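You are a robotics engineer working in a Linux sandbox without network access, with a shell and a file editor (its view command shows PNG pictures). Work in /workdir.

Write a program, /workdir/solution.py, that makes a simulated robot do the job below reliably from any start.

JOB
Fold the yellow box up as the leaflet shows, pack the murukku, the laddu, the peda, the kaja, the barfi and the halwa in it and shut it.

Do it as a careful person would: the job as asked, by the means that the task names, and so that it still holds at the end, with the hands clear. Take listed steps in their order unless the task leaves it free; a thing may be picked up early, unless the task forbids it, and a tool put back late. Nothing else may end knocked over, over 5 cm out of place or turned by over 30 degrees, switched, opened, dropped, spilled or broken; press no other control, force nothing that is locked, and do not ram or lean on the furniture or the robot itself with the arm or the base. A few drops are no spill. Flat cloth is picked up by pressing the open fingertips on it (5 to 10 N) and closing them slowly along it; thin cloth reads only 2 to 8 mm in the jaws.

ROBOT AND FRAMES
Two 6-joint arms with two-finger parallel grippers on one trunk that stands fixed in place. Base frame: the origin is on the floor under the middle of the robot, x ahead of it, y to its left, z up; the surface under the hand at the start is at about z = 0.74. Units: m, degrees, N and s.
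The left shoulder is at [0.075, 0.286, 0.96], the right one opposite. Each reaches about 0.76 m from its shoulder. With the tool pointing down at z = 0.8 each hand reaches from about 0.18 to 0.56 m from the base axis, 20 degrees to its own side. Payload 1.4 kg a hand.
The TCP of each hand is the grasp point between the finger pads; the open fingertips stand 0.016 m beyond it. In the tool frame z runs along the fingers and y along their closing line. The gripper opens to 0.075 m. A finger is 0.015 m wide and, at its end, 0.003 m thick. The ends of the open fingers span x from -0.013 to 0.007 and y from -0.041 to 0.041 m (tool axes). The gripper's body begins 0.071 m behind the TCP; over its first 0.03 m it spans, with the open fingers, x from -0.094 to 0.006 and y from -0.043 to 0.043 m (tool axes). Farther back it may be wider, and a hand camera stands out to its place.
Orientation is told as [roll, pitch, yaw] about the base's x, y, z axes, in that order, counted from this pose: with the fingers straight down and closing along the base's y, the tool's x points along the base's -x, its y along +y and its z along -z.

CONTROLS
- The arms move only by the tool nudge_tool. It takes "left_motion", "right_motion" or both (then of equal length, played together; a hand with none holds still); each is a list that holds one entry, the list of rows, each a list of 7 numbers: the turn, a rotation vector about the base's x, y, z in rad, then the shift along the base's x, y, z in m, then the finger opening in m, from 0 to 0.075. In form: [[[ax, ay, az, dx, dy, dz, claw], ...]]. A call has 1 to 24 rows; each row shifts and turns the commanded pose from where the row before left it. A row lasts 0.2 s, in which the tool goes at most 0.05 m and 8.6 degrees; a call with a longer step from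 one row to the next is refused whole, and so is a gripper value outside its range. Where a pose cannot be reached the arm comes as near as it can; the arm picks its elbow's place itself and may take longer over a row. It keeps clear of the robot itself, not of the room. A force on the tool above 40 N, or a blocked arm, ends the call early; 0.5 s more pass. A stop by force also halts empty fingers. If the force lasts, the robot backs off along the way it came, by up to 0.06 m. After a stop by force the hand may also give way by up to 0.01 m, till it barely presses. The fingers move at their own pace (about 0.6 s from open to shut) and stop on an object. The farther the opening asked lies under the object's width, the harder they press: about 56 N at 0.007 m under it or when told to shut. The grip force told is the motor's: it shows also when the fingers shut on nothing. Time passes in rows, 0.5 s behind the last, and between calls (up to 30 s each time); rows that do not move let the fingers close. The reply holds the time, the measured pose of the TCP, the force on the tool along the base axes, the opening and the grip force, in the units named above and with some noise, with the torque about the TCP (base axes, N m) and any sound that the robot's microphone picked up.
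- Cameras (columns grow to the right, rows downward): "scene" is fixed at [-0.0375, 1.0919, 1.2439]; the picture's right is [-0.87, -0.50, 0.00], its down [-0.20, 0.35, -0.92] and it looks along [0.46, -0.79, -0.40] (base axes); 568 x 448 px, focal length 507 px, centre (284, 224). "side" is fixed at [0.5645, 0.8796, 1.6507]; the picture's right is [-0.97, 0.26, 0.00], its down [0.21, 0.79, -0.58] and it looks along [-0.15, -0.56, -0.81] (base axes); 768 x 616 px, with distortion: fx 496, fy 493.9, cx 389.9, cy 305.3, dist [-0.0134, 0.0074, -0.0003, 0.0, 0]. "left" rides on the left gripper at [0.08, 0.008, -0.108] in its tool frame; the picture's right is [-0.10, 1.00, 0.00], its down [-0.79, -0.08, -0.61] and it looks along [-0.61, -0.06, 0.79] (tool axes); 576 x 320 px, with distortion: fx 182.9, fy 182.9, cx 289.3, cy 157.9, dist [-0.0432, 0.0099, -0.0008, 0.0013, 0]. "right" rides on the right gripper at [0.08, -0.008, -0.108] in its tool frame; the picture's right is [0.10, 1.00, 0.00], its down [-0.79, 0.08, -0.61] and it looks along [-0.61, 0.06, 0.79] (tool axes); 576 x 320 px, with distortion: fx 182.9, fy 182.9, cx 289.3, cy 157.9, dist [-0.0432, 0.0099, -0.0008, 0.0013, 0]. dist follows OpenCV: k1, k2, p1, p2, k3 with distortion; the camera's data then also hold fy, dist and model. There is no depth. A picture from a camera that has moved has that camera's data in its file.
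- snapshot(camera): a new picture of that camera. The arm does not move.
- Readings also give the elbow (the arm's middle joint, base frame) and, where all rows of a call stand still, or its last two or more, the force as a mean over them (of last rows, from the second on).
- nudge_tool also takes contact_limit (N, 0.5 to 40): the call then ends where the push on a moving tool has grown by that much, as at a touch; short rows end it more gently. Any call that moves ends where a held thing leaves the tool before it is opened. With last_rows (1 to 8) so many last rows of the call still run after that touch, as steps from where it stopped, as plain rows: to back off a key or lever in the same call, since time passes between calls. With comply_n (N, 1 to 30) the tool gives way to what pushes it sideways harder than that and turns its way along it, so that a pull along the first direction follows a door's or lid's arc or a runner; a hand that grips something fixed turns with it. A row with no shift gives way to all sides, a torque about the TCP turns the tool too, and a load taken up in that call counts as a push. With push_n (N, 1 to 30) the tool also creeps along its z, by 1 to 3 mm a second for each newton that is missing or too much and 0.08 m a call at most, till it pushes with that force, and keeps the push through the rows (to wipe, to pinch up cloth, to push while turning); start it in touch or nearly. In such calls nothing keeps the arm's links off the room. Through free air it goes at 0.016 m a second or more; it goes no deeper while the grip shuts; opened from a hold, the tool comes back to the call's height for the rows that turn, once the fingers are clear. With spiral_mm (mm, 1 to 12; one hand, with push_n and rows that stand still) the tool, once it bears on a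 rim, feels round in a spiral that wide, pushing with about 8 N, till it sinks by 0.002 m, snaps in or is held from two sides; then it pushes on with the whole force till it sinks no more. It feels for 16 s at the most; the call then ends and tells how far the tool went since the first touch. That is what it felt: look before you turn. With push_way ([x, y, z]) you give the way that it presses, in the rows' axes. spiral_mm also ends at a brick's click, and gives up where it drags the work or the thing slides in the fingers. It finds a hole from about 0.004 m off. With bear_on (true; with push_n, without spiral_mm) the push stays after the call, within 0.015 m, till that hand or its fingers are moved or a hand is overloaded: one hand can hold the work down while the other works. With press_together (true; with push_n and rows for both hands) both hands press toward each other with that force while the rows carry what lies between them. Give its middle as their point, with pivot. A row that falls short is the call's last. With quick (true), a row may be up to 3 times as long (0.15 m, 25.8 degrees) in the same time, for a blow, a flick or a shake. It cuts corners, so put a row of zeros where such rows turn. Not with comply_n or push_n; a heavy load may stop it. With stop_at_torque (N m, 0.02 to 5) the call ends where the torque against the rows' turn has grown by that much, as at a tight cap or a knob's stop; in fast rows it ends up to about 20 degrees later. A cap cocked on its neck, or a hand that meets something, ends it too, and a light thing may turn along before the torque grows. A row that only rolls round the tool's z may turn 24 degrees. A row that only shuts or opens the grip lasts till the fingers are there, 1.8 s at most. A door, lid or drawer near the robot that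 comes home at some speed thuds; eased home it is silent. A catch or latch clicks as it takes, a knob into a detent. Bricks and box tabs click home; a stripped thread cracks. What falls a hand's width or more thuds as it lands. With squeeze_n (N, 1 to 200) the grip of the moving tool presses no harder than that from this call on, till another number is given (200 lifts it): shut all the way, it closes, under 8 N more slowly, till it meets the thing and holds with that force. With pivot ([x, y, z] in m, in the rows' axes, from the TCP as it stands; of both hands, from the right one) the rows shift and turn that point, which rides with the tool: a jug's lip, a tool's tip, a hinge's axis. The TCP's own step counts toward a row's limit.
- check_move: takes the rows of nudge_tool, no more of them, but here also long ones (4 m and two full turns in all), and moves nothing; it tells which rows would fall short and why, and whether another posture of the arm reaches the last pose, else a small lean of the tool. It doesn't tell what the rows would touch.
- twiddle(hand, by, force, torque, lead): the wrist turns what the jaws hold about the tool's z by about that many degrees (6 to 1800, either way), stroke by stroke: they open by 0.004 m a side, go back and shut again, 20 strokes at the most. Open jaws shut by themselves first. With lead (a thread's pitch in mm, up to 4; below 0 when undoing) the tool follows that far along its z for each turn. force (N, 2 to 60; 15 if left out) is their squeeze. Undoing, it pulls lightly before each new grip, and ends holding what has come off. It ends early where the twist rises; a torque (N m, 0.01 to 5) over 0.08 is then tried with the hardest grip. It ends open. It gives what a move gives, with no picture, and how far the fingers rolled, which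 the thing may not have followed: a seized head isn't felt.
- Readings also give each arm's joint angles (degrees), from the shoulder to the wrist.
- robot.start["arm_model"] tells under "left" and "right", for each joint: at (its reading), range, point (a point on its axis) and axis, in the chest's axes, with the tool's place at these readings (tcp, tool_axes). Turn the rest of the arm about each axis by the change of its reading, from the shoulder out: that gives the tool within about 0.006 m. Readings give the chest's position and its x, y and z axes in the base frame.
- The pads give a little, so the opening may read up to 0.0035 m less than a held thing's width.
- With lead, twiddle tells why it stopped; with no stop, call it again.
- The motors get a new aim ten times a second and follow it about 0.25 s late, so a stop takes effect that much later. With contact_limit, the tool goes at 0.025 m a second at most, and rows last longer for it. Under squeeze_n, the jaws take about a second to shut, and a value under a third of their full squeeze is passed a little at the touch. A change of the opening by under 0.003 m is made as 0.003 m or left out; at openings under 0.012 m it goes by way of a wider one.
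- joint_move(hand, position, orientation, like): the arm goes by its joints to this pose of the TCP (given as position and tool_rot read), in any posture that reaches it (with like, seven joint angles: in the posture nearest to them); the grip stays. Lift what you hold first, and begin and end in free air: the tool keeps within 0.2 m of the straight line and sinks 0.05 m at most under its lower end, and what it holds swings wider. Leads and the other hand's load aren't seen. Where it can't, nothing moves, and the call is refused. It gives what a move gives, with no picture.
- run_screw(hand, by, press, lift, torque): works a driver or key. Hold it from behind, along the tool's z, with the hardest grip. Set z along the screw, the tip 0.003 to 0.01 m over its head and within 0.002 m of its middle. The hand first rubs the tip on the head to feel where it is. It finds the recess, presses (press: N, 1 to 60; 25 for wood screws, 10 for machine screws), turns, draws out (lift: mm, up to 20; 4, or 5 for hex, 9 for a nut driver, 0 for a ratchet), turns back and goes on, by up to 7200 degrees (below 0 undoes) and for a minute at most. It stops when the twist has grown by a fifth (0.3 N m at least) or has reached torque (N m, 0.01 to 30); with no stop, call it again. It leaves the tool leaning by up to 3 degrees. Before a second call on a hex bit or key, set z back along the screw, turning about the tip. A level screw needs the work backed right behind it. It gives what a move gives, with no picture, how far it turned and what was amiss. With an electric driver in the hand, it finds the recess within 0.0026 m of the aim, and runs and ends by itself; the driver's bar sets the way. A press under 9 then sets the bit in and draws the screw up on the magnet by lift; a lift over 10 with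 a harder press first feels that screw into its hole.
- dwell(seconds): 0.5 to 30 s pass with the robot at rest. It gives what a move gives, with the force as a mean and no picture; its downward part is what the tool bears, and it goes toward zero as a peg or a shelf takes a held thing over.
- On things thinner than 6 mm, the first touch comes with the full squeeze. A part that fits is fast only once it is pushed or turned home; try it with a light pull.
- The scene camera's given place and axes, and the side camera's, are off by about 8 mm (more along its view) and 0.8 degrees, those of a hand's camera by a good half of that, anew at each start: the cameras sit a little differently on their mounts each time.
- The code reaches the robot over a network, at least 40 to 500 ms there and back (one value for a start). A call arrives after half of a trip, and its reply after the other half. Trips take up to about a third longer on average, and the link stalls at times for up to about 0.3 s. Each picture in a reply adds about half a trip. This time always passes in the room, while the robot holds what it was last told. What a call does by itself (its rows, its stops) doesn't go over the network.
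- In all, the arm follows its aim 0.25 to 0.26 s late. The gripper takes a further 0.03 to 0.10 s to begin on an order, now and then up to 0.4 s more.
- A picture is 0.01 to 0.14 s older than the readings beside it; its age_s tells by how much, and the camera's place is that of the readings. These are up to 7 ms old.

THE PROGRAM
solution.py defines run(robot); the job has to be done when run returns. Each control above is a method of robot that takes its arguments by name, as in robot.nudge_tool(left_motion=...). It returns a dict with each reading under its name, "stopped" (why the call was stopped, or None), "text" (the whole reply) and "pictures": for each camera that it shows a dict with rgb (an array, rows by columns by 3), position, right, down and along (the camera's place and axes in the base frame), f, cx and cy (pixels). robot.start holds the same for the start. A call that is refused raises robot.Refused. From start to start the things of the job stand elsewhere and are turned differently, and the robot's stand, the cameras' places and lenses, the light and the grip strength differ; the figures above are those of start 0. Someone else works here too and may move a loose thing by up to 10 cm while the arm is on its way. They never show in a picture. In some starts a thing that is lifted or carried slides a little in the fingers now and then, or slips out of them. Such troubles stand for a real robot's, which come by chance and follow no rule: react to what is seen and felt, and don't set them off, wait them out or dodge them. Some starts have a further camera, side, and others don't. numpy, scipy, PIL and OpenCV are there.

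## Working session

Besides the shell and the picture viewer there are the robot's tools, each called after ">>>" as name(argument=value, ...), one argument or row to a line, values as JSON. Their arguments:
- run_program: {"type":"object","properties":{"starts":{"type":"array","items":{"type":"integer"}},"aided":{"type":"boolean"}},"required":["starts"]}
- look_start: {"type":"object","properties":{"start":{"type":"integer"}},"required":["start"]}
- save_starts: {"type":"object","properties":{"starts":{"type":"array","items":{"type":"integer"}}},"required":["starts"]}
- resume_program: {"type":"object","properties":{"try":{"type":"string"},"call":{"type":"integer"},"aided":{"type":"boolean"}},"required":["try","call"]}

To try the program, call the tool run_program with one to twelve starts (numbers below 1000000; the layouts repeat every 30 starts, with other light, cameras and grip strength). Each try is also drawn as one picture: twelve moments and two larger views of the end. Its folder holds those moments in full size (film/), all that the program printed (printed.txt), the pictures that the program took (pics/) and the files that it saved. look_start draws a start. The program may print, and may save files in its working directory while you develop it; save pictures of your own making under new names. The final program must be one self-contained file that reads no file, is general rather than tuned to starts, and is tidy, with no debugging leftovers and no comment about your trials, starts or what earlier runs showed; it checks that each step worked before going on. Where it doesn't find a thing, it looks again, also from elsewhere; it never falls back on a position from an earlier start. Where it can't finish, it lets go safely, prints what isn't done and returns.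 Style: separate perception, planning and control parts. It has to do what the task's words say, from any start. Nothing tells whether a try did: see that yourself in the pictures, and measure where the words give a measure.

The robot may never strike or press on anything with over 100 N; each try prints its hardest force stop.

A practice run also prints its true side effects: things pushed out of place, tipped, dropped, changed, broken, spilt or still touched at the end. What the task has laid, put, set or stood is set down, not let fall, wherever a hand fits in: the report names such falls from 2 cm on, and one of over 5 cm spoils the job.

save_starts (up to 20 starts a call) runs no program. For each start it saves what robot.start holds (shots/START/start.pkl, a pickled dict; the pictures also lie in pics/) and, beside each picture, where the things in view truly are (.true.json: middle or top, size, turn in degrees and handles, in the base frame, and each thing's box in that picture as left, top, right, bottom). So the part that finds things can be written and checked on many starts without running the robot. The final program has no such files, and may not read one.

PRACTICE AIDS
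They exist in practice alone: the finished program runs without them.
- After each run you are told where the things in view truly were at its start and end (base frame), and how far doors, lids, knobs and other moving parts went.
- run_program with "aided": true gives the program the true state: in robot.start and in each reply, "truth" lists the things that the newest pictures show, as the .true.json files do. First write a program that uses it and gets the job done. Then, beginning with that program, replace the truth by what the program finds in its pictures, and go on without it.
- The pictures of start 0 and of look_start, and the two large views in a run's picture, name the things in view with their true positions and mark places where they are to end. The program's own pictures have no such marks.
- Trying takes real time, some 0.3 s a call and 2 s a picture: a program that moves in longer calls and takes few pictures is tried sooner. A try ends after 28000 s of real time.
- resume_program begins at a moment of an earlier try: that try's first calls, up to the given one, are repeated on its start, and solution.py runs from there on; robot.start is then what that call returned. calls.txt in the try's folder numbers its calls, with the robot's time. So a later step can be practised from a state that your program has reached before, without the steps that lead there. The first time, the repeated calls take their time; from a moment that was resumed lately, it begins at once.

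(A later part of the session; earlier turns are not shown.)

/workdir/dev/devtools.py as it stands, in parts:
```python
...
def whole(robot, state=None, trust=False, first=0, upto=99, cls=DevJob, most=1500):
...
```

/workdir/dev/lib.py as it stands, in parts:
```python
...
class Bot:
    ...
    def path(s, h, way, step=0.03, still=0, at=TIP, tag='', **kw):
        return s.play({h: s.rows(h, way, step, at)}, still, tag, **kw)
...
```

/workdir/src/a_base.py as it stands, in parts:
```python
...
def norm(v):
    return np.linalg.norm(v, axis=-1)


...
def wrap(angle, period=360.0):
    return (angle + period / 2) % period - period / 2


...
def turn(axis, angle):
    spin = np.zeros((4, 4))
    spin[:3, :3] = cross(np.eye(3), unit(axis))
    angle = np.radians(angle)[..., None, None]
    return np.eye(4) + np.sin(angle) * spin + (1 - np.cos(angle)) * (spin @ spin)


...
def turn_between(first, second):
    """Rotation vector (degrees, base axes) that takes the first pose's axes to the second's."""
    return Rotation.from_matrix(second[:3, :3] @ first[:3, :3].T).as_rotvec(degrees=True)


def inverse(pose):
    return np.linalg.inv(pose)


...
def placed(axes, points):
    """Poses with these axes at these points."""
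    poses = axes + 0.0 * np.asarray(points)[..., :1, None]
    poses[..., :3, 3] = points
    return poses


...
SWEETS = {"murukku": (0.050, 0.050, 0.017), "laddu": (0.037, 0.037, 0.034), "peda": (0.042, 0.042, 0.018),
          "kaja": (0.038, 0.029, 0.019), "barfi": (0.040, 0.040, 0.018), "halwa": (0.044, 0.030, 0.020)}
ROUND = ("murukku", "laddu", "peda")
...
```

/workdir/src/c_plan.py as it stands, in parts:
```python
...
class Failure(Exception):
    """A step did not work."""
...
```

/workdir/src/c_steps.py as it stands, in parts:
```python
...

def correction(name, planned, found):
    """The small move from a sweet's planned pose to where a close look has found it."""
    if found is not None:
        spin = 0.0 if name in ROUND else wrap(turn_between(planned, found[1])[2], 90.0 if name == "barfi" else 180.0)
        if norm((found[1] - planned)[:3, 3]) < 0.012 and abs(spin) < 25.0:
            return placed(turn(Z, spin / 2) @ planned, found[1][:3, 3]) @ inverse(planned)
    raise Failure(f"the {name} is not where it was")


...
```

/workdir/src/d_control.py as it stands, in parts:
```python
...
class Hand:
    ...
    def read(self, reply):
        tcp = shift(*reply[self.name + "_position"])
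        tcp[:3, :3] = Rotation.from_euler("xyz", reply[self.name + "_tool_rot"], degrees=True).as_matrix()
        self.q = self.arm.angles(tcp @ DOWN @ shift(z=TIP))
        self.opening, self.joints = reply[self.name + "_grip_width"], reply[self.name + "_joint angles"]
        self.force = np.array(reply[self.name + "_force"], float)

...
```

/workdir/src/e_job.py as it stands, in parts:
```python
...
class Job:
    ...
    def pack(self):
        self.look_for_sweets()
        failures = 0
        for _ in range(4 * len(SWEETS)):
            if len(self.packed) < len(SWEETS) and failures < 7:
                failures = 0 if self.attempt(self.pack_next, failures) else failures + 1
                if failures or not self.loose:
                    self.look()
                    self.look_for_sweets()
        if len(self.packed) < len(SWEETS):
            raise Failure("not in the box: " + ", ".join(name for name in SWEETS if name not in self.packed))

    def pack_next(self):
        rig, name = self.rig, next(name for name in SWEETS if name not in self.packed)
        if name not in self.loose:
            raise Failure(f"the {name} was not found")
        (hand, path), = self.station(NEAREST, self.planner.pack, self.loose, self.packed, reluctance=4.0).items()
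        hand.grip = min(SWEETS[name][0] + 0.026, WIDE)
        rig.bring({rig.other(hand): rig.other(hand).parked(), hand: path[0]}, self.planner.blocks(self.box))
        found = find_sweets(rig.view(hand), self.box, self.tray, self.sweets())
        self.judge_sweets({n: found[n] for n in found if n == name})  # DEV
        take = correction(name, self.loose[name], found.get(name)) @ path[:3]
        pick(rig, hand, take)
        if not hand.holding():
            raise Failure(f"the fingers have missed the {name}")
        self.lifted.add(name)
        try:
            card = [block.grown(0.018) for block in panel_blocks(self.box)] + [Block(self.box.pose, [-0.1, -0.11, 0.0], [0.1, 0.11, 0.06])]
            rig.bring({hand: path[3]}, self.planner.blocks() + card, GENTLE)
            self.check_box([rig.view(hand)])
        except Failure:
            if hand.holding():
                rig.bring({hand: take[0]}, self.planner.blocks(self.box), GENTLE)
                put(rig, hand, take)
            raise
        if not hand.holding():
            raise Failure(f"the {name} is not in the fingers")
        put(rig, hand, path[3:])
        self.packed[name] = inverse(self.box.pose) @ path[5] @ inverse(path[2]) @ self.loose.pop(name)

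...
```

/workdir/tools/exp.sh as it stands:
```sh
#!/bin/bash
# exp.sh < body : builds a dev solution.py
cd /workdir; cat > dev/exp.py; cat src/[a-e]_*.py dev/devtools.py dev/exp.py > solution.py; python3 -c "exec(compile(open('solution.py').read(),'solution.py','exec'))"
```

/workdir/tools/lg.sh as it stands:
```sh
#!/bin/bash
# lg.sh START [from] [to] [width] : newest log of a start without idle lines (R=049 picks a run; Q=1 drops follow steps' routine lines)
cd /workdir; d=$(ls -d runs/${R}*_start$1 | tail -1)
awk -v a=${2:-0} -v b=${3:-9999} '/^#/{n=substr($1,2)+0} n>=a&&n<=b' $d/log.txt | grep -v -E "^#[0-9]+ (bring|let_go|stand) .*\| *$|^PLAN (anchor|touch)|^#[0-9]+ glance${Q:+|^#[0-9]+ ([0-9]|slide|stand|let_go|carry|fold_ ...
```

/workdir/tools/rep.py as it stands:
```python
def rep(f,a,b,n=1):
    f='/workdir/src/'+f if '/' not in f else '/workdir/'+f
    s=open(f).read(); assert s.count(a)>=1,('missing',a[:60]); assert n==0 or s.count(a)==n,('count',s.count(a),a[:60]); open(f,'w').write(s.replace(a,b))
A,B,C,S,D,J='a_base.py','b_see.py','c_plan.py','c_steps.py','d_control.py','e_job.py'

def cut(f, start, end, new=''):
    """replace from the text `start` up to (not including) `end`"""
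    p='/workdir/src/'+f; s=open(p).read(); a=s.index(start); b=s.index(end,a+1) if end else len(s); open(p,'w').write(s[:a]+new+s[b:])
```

View /workdir/view/a.png

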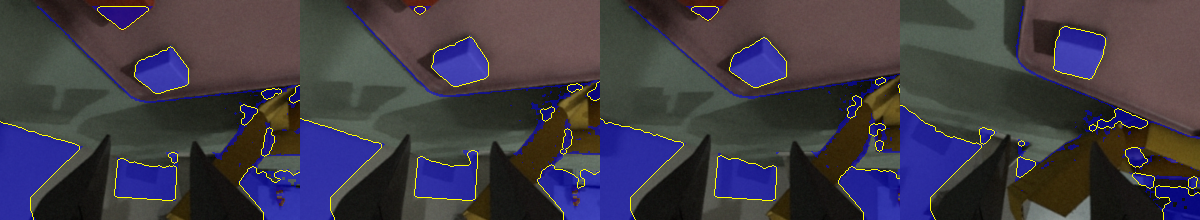

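```bash
cd /workdir && python3 - <<'E'
exec(open('/workdir/tools/rep.py').read())
import re
f=[x for x in (A,B,C,S,D,J) if 'def correction' in open(x).read()][0]
s=open(f).read(); i=s.index('def correction'); j=s.index('\n\n\n',i)
open(f,'w').write(s[:i]+'''def correction(name, planned, found):
    """The small move from a sweet's planned pose to where a close look has found it, or None if a new plan is needed."""
    spin = 0.0 if name in ROUND else wrap(turn_between(planned, found)[2], 90.0 if name == "barfi" else 180.0)
    if norm((found - planned)[:3, 3]) > 0.012 or abs(spin) > 25.0:
        return None
    return placed(turn(Z, spin / 2) @ planned, found[:3, 3]) @ inverse(planned)'''+s[j:])
rep(J,'''        take = correction(name, self.loose[name], found.get(name)) @ path[:3]
''','''        if name not in found or norm((found[name][1] - self.loose[name])[:3, 3]) > 0.035:
            raise Failure(f"the {name} is not where it was")
        move = correction(name, self.loose[name], found[name][1])
        if move is None:
            self.loose[name] = found[name][1]
            return
        take = move @ path[:3]
''')
rep(J,"range(4 * len(SWEETS))","range(6 * len(SWEETS))")
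E
cat > tools/strip.py <<'E'
import sys,glob,cv2,numpy as np
d,a,b=sys.argv[1],int(sys.argv[2]),int(sys.argv[3]); cam=sys.argv[4] if len(sys.argv)>4 else 'left'
num=lambda f:int(f.split('/')[-1].split('_')[0])
fs=[f for f in sorted(glob.glob(f'/workdir/runs/{d}/pics/*_{cam}.png'),key=num) if a<=num(f)<=b]; n=len(fs); cols=8 if n>30 else 5; w=1600//cols
T=[cv2.putText(cv2.resize(cv2.convertScaleAbs(cv2.imread(f)[:260,60:516],alpha=1.3),(w,w*260//456),interpolation=cv2.INTER_AREA),str(num(f)),(2,12),0,0.45,(255,255,255),1) for f in fs]
T+=[0*T[0]]*(-n%cols); cv2.imwrite('/workdir/view/a.png',np.vstack([np.hstack(T[i:i+cols]) for i in range(0,len(T),cols)])); print(n)
E
python3 tools/strip.py 091_start98 34 660
```

```text
59Traceback (most recent call last):
  File "<stdin>", line 3, in <module>
FileNotFoundError: [Errno 2] No such file or directory: 'a_base.py'
```

View /workdir/view/a.png

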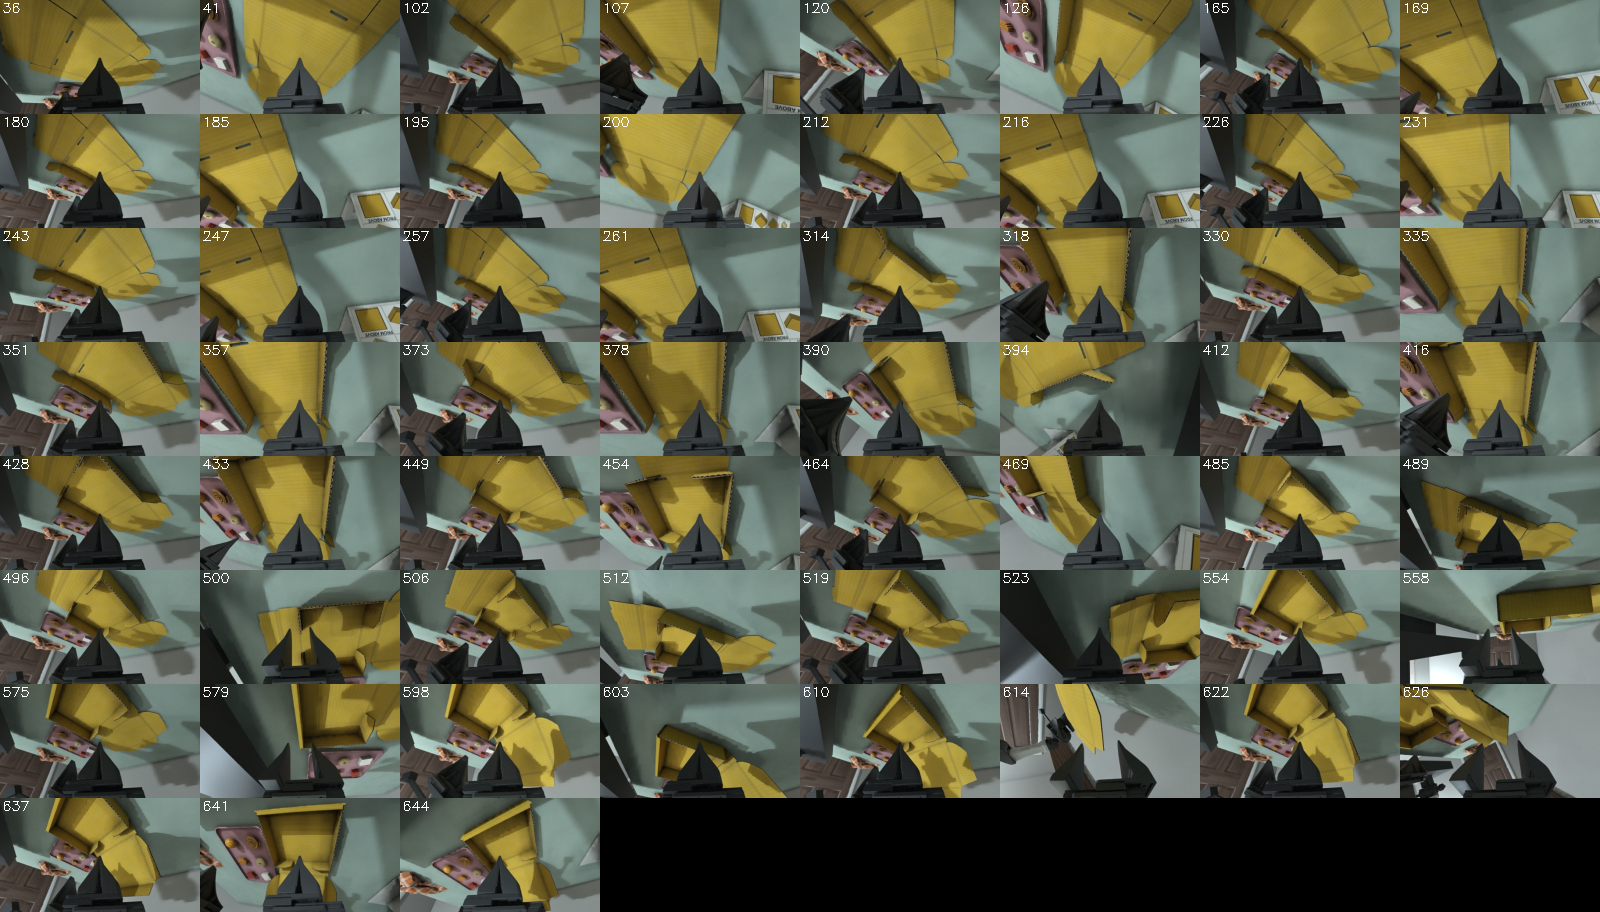

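```bash
cd /workdir && python3 - <<'E'
exec(open('/workdir/tools/rep.py').read())
f=[x for x in ('/workdir/src/'+y for y in (A,B,C,S,D,J)) if 'def correction' in open(x).read()][0]
s=open(f).read(); i=s.index('def correction'); j=s.index('\n\n\n',i)
open(f,'w').write(s[:i]+'''def correction(name, planned, found):
    """The small move from a sweet's planned pose to where a close look has found it, or None if a new plan is needed."""
    spin = 0.0 if name in ROUND else wrap(turn_between(planned, found)[2], 90.0 if name == "barfi" else 180.0)
    if norm((found - planned)[:3, 3]) > 0.012 or abs(spin) > 25.0:
        return None
    return placed(turn(Z, spin / 2) @ planned, found[:3, 3]) @ inverse(planned)'''+s[j:])
rep(J,'''        take = correction(name, self.loose[name], found.get(name)) @ path[:3]
''','''        if name not in found or norm((found[name][1] - self.loose[name])[:3, 3]) > 0.035:
            raise Failure(f"the {name} is not where it was")
        move = correction(name, self.loose[name], found[name][1])
        if move is None:
            self.loose[name] = found[name][1]
            return
        take = move @ path[:3]
''')
rep(J,"range(4 * len(SWEETS))","range(6 * len(SWEETS))")
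E
tools/exp.sh <<'E'
def run(robot): whole(robot, most=1100, trust=True, upto=2)
E
sed -n '/^def follow/,/^def fold_ear/p' src/d_control.py; grep -n "    def raise_side" -A24 src/c_steps.py
```

```text
def follow(rig, hand, stroke, push, most, step, aim=0):
    """Push a flap on along a stroke, feeling out the force that it takes. Gives the index that was reached."""
    points = stroke.poses[:, :3, 3]
    along = np.r_[0.0, np.cumsum(norm(np.diff(points, axis=0)))]
    reached = stalls = 0
    for _ in range(int(3 * along[-1] / step) + 6):
        aim = np.clip(np.searchsorted(along, along[reached] + step), aim, len(points) - 1)
        hand.to(stroke.poses[aim], stroke.grips[aim], stroke.forces[aim] + push * stroke.ways[aim], rows=3)
        rig.tag = f'{aim}/{len(points) - 1} t{push:.1f}'  # DEV
        pushing = rig.push_on()
        off = norm(points - hand.tip())
        if off.min() > 0.025:
            break
        stalls = stalls + (push >= most) if along[off.argmin()] < along[reached] + 0.002 else 0
        reached = off.argmin()
        if along[reached] > along[-1] - 0.003 or stalls > 1 or not pushing:
            break
        push = np.clip(push + 130.0 * (along[aim] - along[reached]), 0.0, most)
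    return reached


def bent_to(box, name, hand):
    """The angle of a flap on whose outer face the shut fingers press."""
    corners = apply(inverse(box.frame(name, 0.0)) @ hand.pose(), [(x, y, 0.0) for x in (-0.006, 0.006) for y in (-0.004, 0.004)])
    return (bearing(corners[:, 0], corners[:, 2]) + np.degrees(CARD / 2 / norm(corners[:, ::2]))).max()


def stand(rig, poses):
    """Set shut fingers down on the card or the table."""
    for hand, pose in poses.items():
        hand.to(shift(z=0.012) @ pose, rows=3).to(pose, rows=4).to(force=-7.0 * Z, rows=4)
    rig.play()
    for hand, pose in poses.items():
        hand.learn_height(pose)


def hold_down(rig, helper, pose):
    stand(rig, {helper: pose})
    helper.to(pose, force=-HOLD * Z, rows=3)
    rig.play(0)


def let_go(rig, helper):
    helper.to(force=-5.0 * Z, rows=2).to(rows=2).rise(0.06)
    rig.play()


def slide(rig, box, target, plan):
    stand(rig, {hand: first for hand, (first, _) in plan.items()})
    for (hand, (first, last)), move in itertools.product(plan.items(), between(box.pose, target, 0.008, 2.0) @ inverse(box.pose)):
        hand.to(move @ first, force=2.6 * unit((last - first)[:3, 3]) - 7.0 * Z)
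    for _ in range(4):
        rig.play()
        short = {hand: (last[:3, 3] - hand.tip()) * [1, 1, 0] for hand, (_, last) in plan.items()}
        if max(map(norm, short.values())) < 0.005:
            break
        for hand in plan:
            hand.to(force=hand.push + 150.0 * short[hand], rows=3)
    else:
        rig.play()
    for hand in plan:
        hand.to(force=-7.0 * Z, rows=3).to(rows=2).rise(0.07)
    rig.play()


def carry(rig, box, target, plan):
    """Squeeze the sides upright between both hands and move the box along the table."""
    for hand, (aside, touch, _, _) in plan.items():
        squeeze = 3.5 * unit((touch - aside)[:3, 3])
        hand.to(aside, step=0.015).to(touch, rows=4).to(force=squeeze, rows=3)
        for move in between(box.pose, target, 0.012, 3.0) @ inverse(box.pose):
            hand.to(move @ touch, force=squeeze)
    rig.play()
    for hand, (_, _, touch, aside) in plan.items():
        hand.to(touch, rows=3).to(aside, rows=3).rise(0.05)
    rig.play()


def crease_side(rig, box, name, hand, stroke, bend):
    """Press a side that leans far over down to this angle."""
    for push in np.arange(7.0, 24.0, 1.2):
        if bent_to(box, name, hand) > bend or hand.force[2] > 21.0:
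            break
        hand.to(stroke.poses[-1], force=push * stroke.ways[-1], rows=2)
        rig.tag = f'{bent_to(box, name, hand):.0f} crease {push:.1f}'  # DEV
        rig.push_on()
    note('bent', round(bent_to(box, name, hand)), 'for', round(bend))  # DEV


def raise_side(rig, box, name, bend, plan):
    """Ratchet a side up by its edge, then bend it so far over that it springs back to upright."""
    (worker, path), (helper, (hold,)) = plan.items()
    stand(rig, {worker: path[0], helper: hold})
    level = shift(z=np.clip(worker.tip()[2] - path[0, 2, 3], -0.003, 0.003))
    box, path = box.at(level @ box.pose), level @ path
    out, first = box.frame(name, 0.0)[:3, 0], max(0.0, box.angles[name] - 2.0)
    stretch = -np.interp(worker.aim[2], (30.0, 80.0), (6.0, 0.0)) * Z      # a stretched arm rises as it pushes
    for _ in range(6):
        last = 40.0 + 2.2 * first if first < 17.0 else 125.0 if first < 55.0 else 150.0
        flat = first < 9.0
        poses, ways, forces, _ = stroke = side_stroke(box, name, path[3 if flat else -1], first, last)
        seat = path[1] if flat else poses[0]
        down = -np.interp(first, (12.0, 20.0), (5.0, 0.0)) * Z
        forces += np.outer(np.interp(first + np.arange(len(forces)), (5.0, 30.0), (1.0, 0.0)), stretch)
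        worker.to(shift(*(0.006 * out)) @ seat, force=down, step=0.008, rows=3).to(seat, force=down, rows=3)
        helper.to(hold, force=-PIN * Z, rows=len(worker.rows)).to(force=forces[0] * [-0.65, -0.65, 0.0] - PIN * Z, rows=6)
        worker.to(force=forces[0] + down, rows=6)
        rig.play()
        slid = out @ (seat[:3, 3] - worker.tip()) - 0.003
        if slid > 0.022:
            break
        if slid > 0.003 and first < 30.0:
            box, path, poses[:] = box.at(shift(*(-slid * out)) @ box.pose), shift(*(-slid * out)) @ path, shift(*(-slid * out)) @ poses
        if flat:
            worker.to(force=forces[0] + down / 2).to(path[2], force=worker.push, rows=7).to(path[3], force=forces[0] + down / 5, rows=7)
            worker.to(poses[13], force=forces[13] + 6.5 * ways[13], rows=5)
        # An arm that still pushes hard at the end of a call may count as blocked, so the first call takes the side well up.
        reached = follow(rig, worker, stroke, 7.0 if flat else 5.5, *((9.0, 0.011) if last < 90.0 else (7.0, 0.014)), int(42.0 - first))
        if first + reached > 128.0:
            crease_side(rig, box, name, worker, stroke, bend)
        for k in range(reached, max(0, int(80.0 - first)), -14):
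            worker.to(poses[k])
        worker.to(placed(poses[0], [*(poses[0, :2, 3] + 0.016 * out[:2]), max(worker.goal()[2, 3], worker.tip()[2])]), rows=5)
        helper.to(force=-HOLD * Z, rows=4)
        rig.play()
        if not first + 3.0 < sprung(first + reached) < 69.0:
            break
        first = sprung(first + reached)
    worker.rise(0.04)
    let_go(rig, helper)


def fold_ear(rig, box, name, last, plan):
303:    def raise_side(self, box, name):
304-        side, ahead, choices = side_of(name), np.arange(0.0, 31.0, 5.0), []
305-        for along in (-0.015, -0.05):
306-            stroke = side_stroke(box, name, (box.pose @ shift(along) @ leaning(ahead, -2.0 * side))[:, None], 0.0, 140.0)
307-            stroke = Stroke(stroke.poses[:, SIDE_KEYS], *(part[SIDE_KEYS] for part in stroke[1:]))
308-            stroke.poses[:, 1:4] = rocking(box, name, along)
309-            stroke.poses[:, 0] = shift(*(0.007 * side * box.pose[:3, 1])) @ stroke.poses[:, 1]
310-            spots = [(along + offset, -side * 0.025) for offset in (-0.025, 0.0, 0.025)]
311-            choices += self.with_hold(box, stroke, ahead / 60 - 8.0 * along, 6.0 * stroke.ways + stroke.forces, (name,), spots)
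312-        return best_pair(choices, "raise the " + name)
313-
314-    def fold_ear(self, box, name, last):
315-        """The fingers lean outward and turn along with the ear by some share of its angle."""
316-        side, angles = side_of(name), ear_angles(box, name, last)
317-        ahead, left, yaw, share = (column[:, None] for column in grid((0, 12, 24, 34), range(6, 31, 6), range(-150, 151, 25), (0.0, 0.3, 0.6)))
318-        axes = box.pose @ leaning(ahead, -side * left, yaw - share * box.frame(name)[2, 1] * np.clip(angles - 60.0, -60.0, 60.0))
319-        stroke = ear_stroke(box, name, axes, angles)
320-        costs = 3.0 * (1.0 + axes[:, 0, 2, 2]) + jam_risk(box, name, stroke.poses, angles)
321-        spots = [(u, -side * v) for u in (-0.06, -0.02, 0.02, 0.06) for v in (0.02, 0.05)]
322-        return best_pair(self.with_hold(box, stroke, costs, 2.0 * stroke.ways, (name, Box.PARENT[name]), spots), "fold the " + name)
323-
324-    def tip_over(self, box):
325-        """One hand takes the box by a front ear and tips it over the front wall's hinge."""
326-        hinge, options = box.frame("front wall", 0.0), []
327-        moves = hinge @ turn(Y, np.linspace(0.0, 50.0, 11)) @ inverse(hinge)
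```

>>> run_program(
  starts=[98],
  aided=true,
)

```text
start 98: the program ran to its end; ended at 526 s after 303 calls; force stops 0; side effects: none; picture: runs/092_start98/film.png
truly, at the start (base frame, m): yellow box middle [0.361, 0.054, 0.741], turned -96.0 degrees; murukku middle [0.359, -0.191, 0.753], turned -108.0 degrees; yellow box inside top [0.362, 0.054, 0.743], turned -96.0 degrees; laddu middle [0.354, -0.28, 0.761], turned -101.0 degrees; peda middle [0.445, -0.196, 0.753], turned -94.0 degrees; kaja middle [0.44, -0.285, 0.753], turned -87.0 degrees; barfi middle [0.531, -0.201, 0.753], turned -80.0 degrees; halwa middle [0.526, -0.29, 0.754], turned -73.0 degrees; yellow box front wall middle [0.249, 0.066, 0.741], turned to -0.0 degrees (shut 90.0, open 0.0); yellow box wall top middle [0.22, 0.069, 0.741], turned to -0.0 degrees (shut 90.0, open 0.0); yellow box right front ear middle [0.236, -0.055, 0.741], turned to -0.0 degrees (shut 90.0, open 0.0); yellow box inner wall middle [0.192, 0.072, 0.741], turned to -0.0 degrees (shut 90.0, open 0.0); pink tray middle [0.443, -0.241, 0.747], turned -93.0 degrees; yellow box right side middle [0.348, -0.067, 0.741], turned to 0.0 degrees (shut 90.0, open 0.0); yellow box left front ear middle [0.262, 0.188, 0.741], turned to -0.0 degrees (shut 90.0, open 0.0); yellow box left side middle [0.374, 0.176, 0.741], turned to 0.0 degrees (shut 90.0, open 0.0)
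truly, at the end (base frame, m): yellow box middle [0.355, 0.043, 0.742], turned -95.0 degrees; murukku middle [0.359, -0.191, 0.753], turned -108.0 degrees; yellow box inside top [0.357, 0.043, 0.743], turned -95.0 degrees; laddu middle [0.354, -0.281, 0.761], turned -101.0 degrees; peda middle [0.445, -0.196, 0.753], turned -94.0 degrees; kaja middle [0.44, -0.286, 0.753], turned -87.0 degrees; barfi middle [0.531, -0.201, 0.753], turned -80.0 degrees; halwa middle [0.526, -0.291, 0.754], turned -73.0 degrees; dishcloth middle [0.356, -0.547, 0.759], its own corners [[0.314, -0.524, 0.741], [0.311, -0.603, 0.747], [0.453, -0.594, 0.742], [0.5, -0.472, 0.741]], 27% lying open; yellow box left front ear middle [0.253, 0.173, 0.742], turned to 0.0 degrees (shut 90.0, open 0.0); yellow box left side middle [0.365, 0.165, 0.742], turned to 0.0 degrees (shut 90.0, open 0.0); pink tray middle [0.443, -0.241, 0.747], turned -93.0 degrees; yellow box left back ear middle [0.477, 0.155, 0.742], turned to 0.0 degrees (shut 90.0, open 0.0); snack box leaflet middle [0.621, 0.518, 0.873], turned -98.0 degrees; yellow box right side middle [0.347, -0.062, 0.766], turned to 69.3 degrees (shut 90.0, open 0.0); yellow box right front ear middle [0.235, -0.058, 0.764], turned to -9.5 degrees (shut 90.0, open 0.0)
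truly, parts that move: yellow box front wall turns from 90 (shut) to 0 (open) degrees: -0 at the start, -0 to -0 on the way, 0 at the end; yellow box wall top turns from 90 (shut) to 0 (open) degrees: -0 at the start, -0 to -0 on the way, -0 at the end; yellow box right front ear turns from 90 (shut) to 0 (open) degrees: -0 at the start, -24.4 to -0 on the way, -9.5 at the end; yellow box inner wall turns from 90 (shut) to 0 (open) degrees: -0 at the start, -0 to -0 on the way, -0 at the end; yellow box right side turns from 90 (shut) to 0 (open) degrees: 0 at the start, 0 to 145 on the way, 69.3 at the end; yellow box left front ear turns from 90 (shut) to 0 (open) degrees: -0 at the start, -0 to -0 on the way, 0 at the end; yellow box left side turns from 90 (shut) to 0 (open) degrees: 0 at the start, 0 to 0 on the way, 0 at the end; yellow box left back ear turns from 90 (shut) to 0 (open) degrees: 0 at the start, 0 to 0 on the way, 0 at the end
GAVE UP raise the right side it did not work, though tried again and again
```

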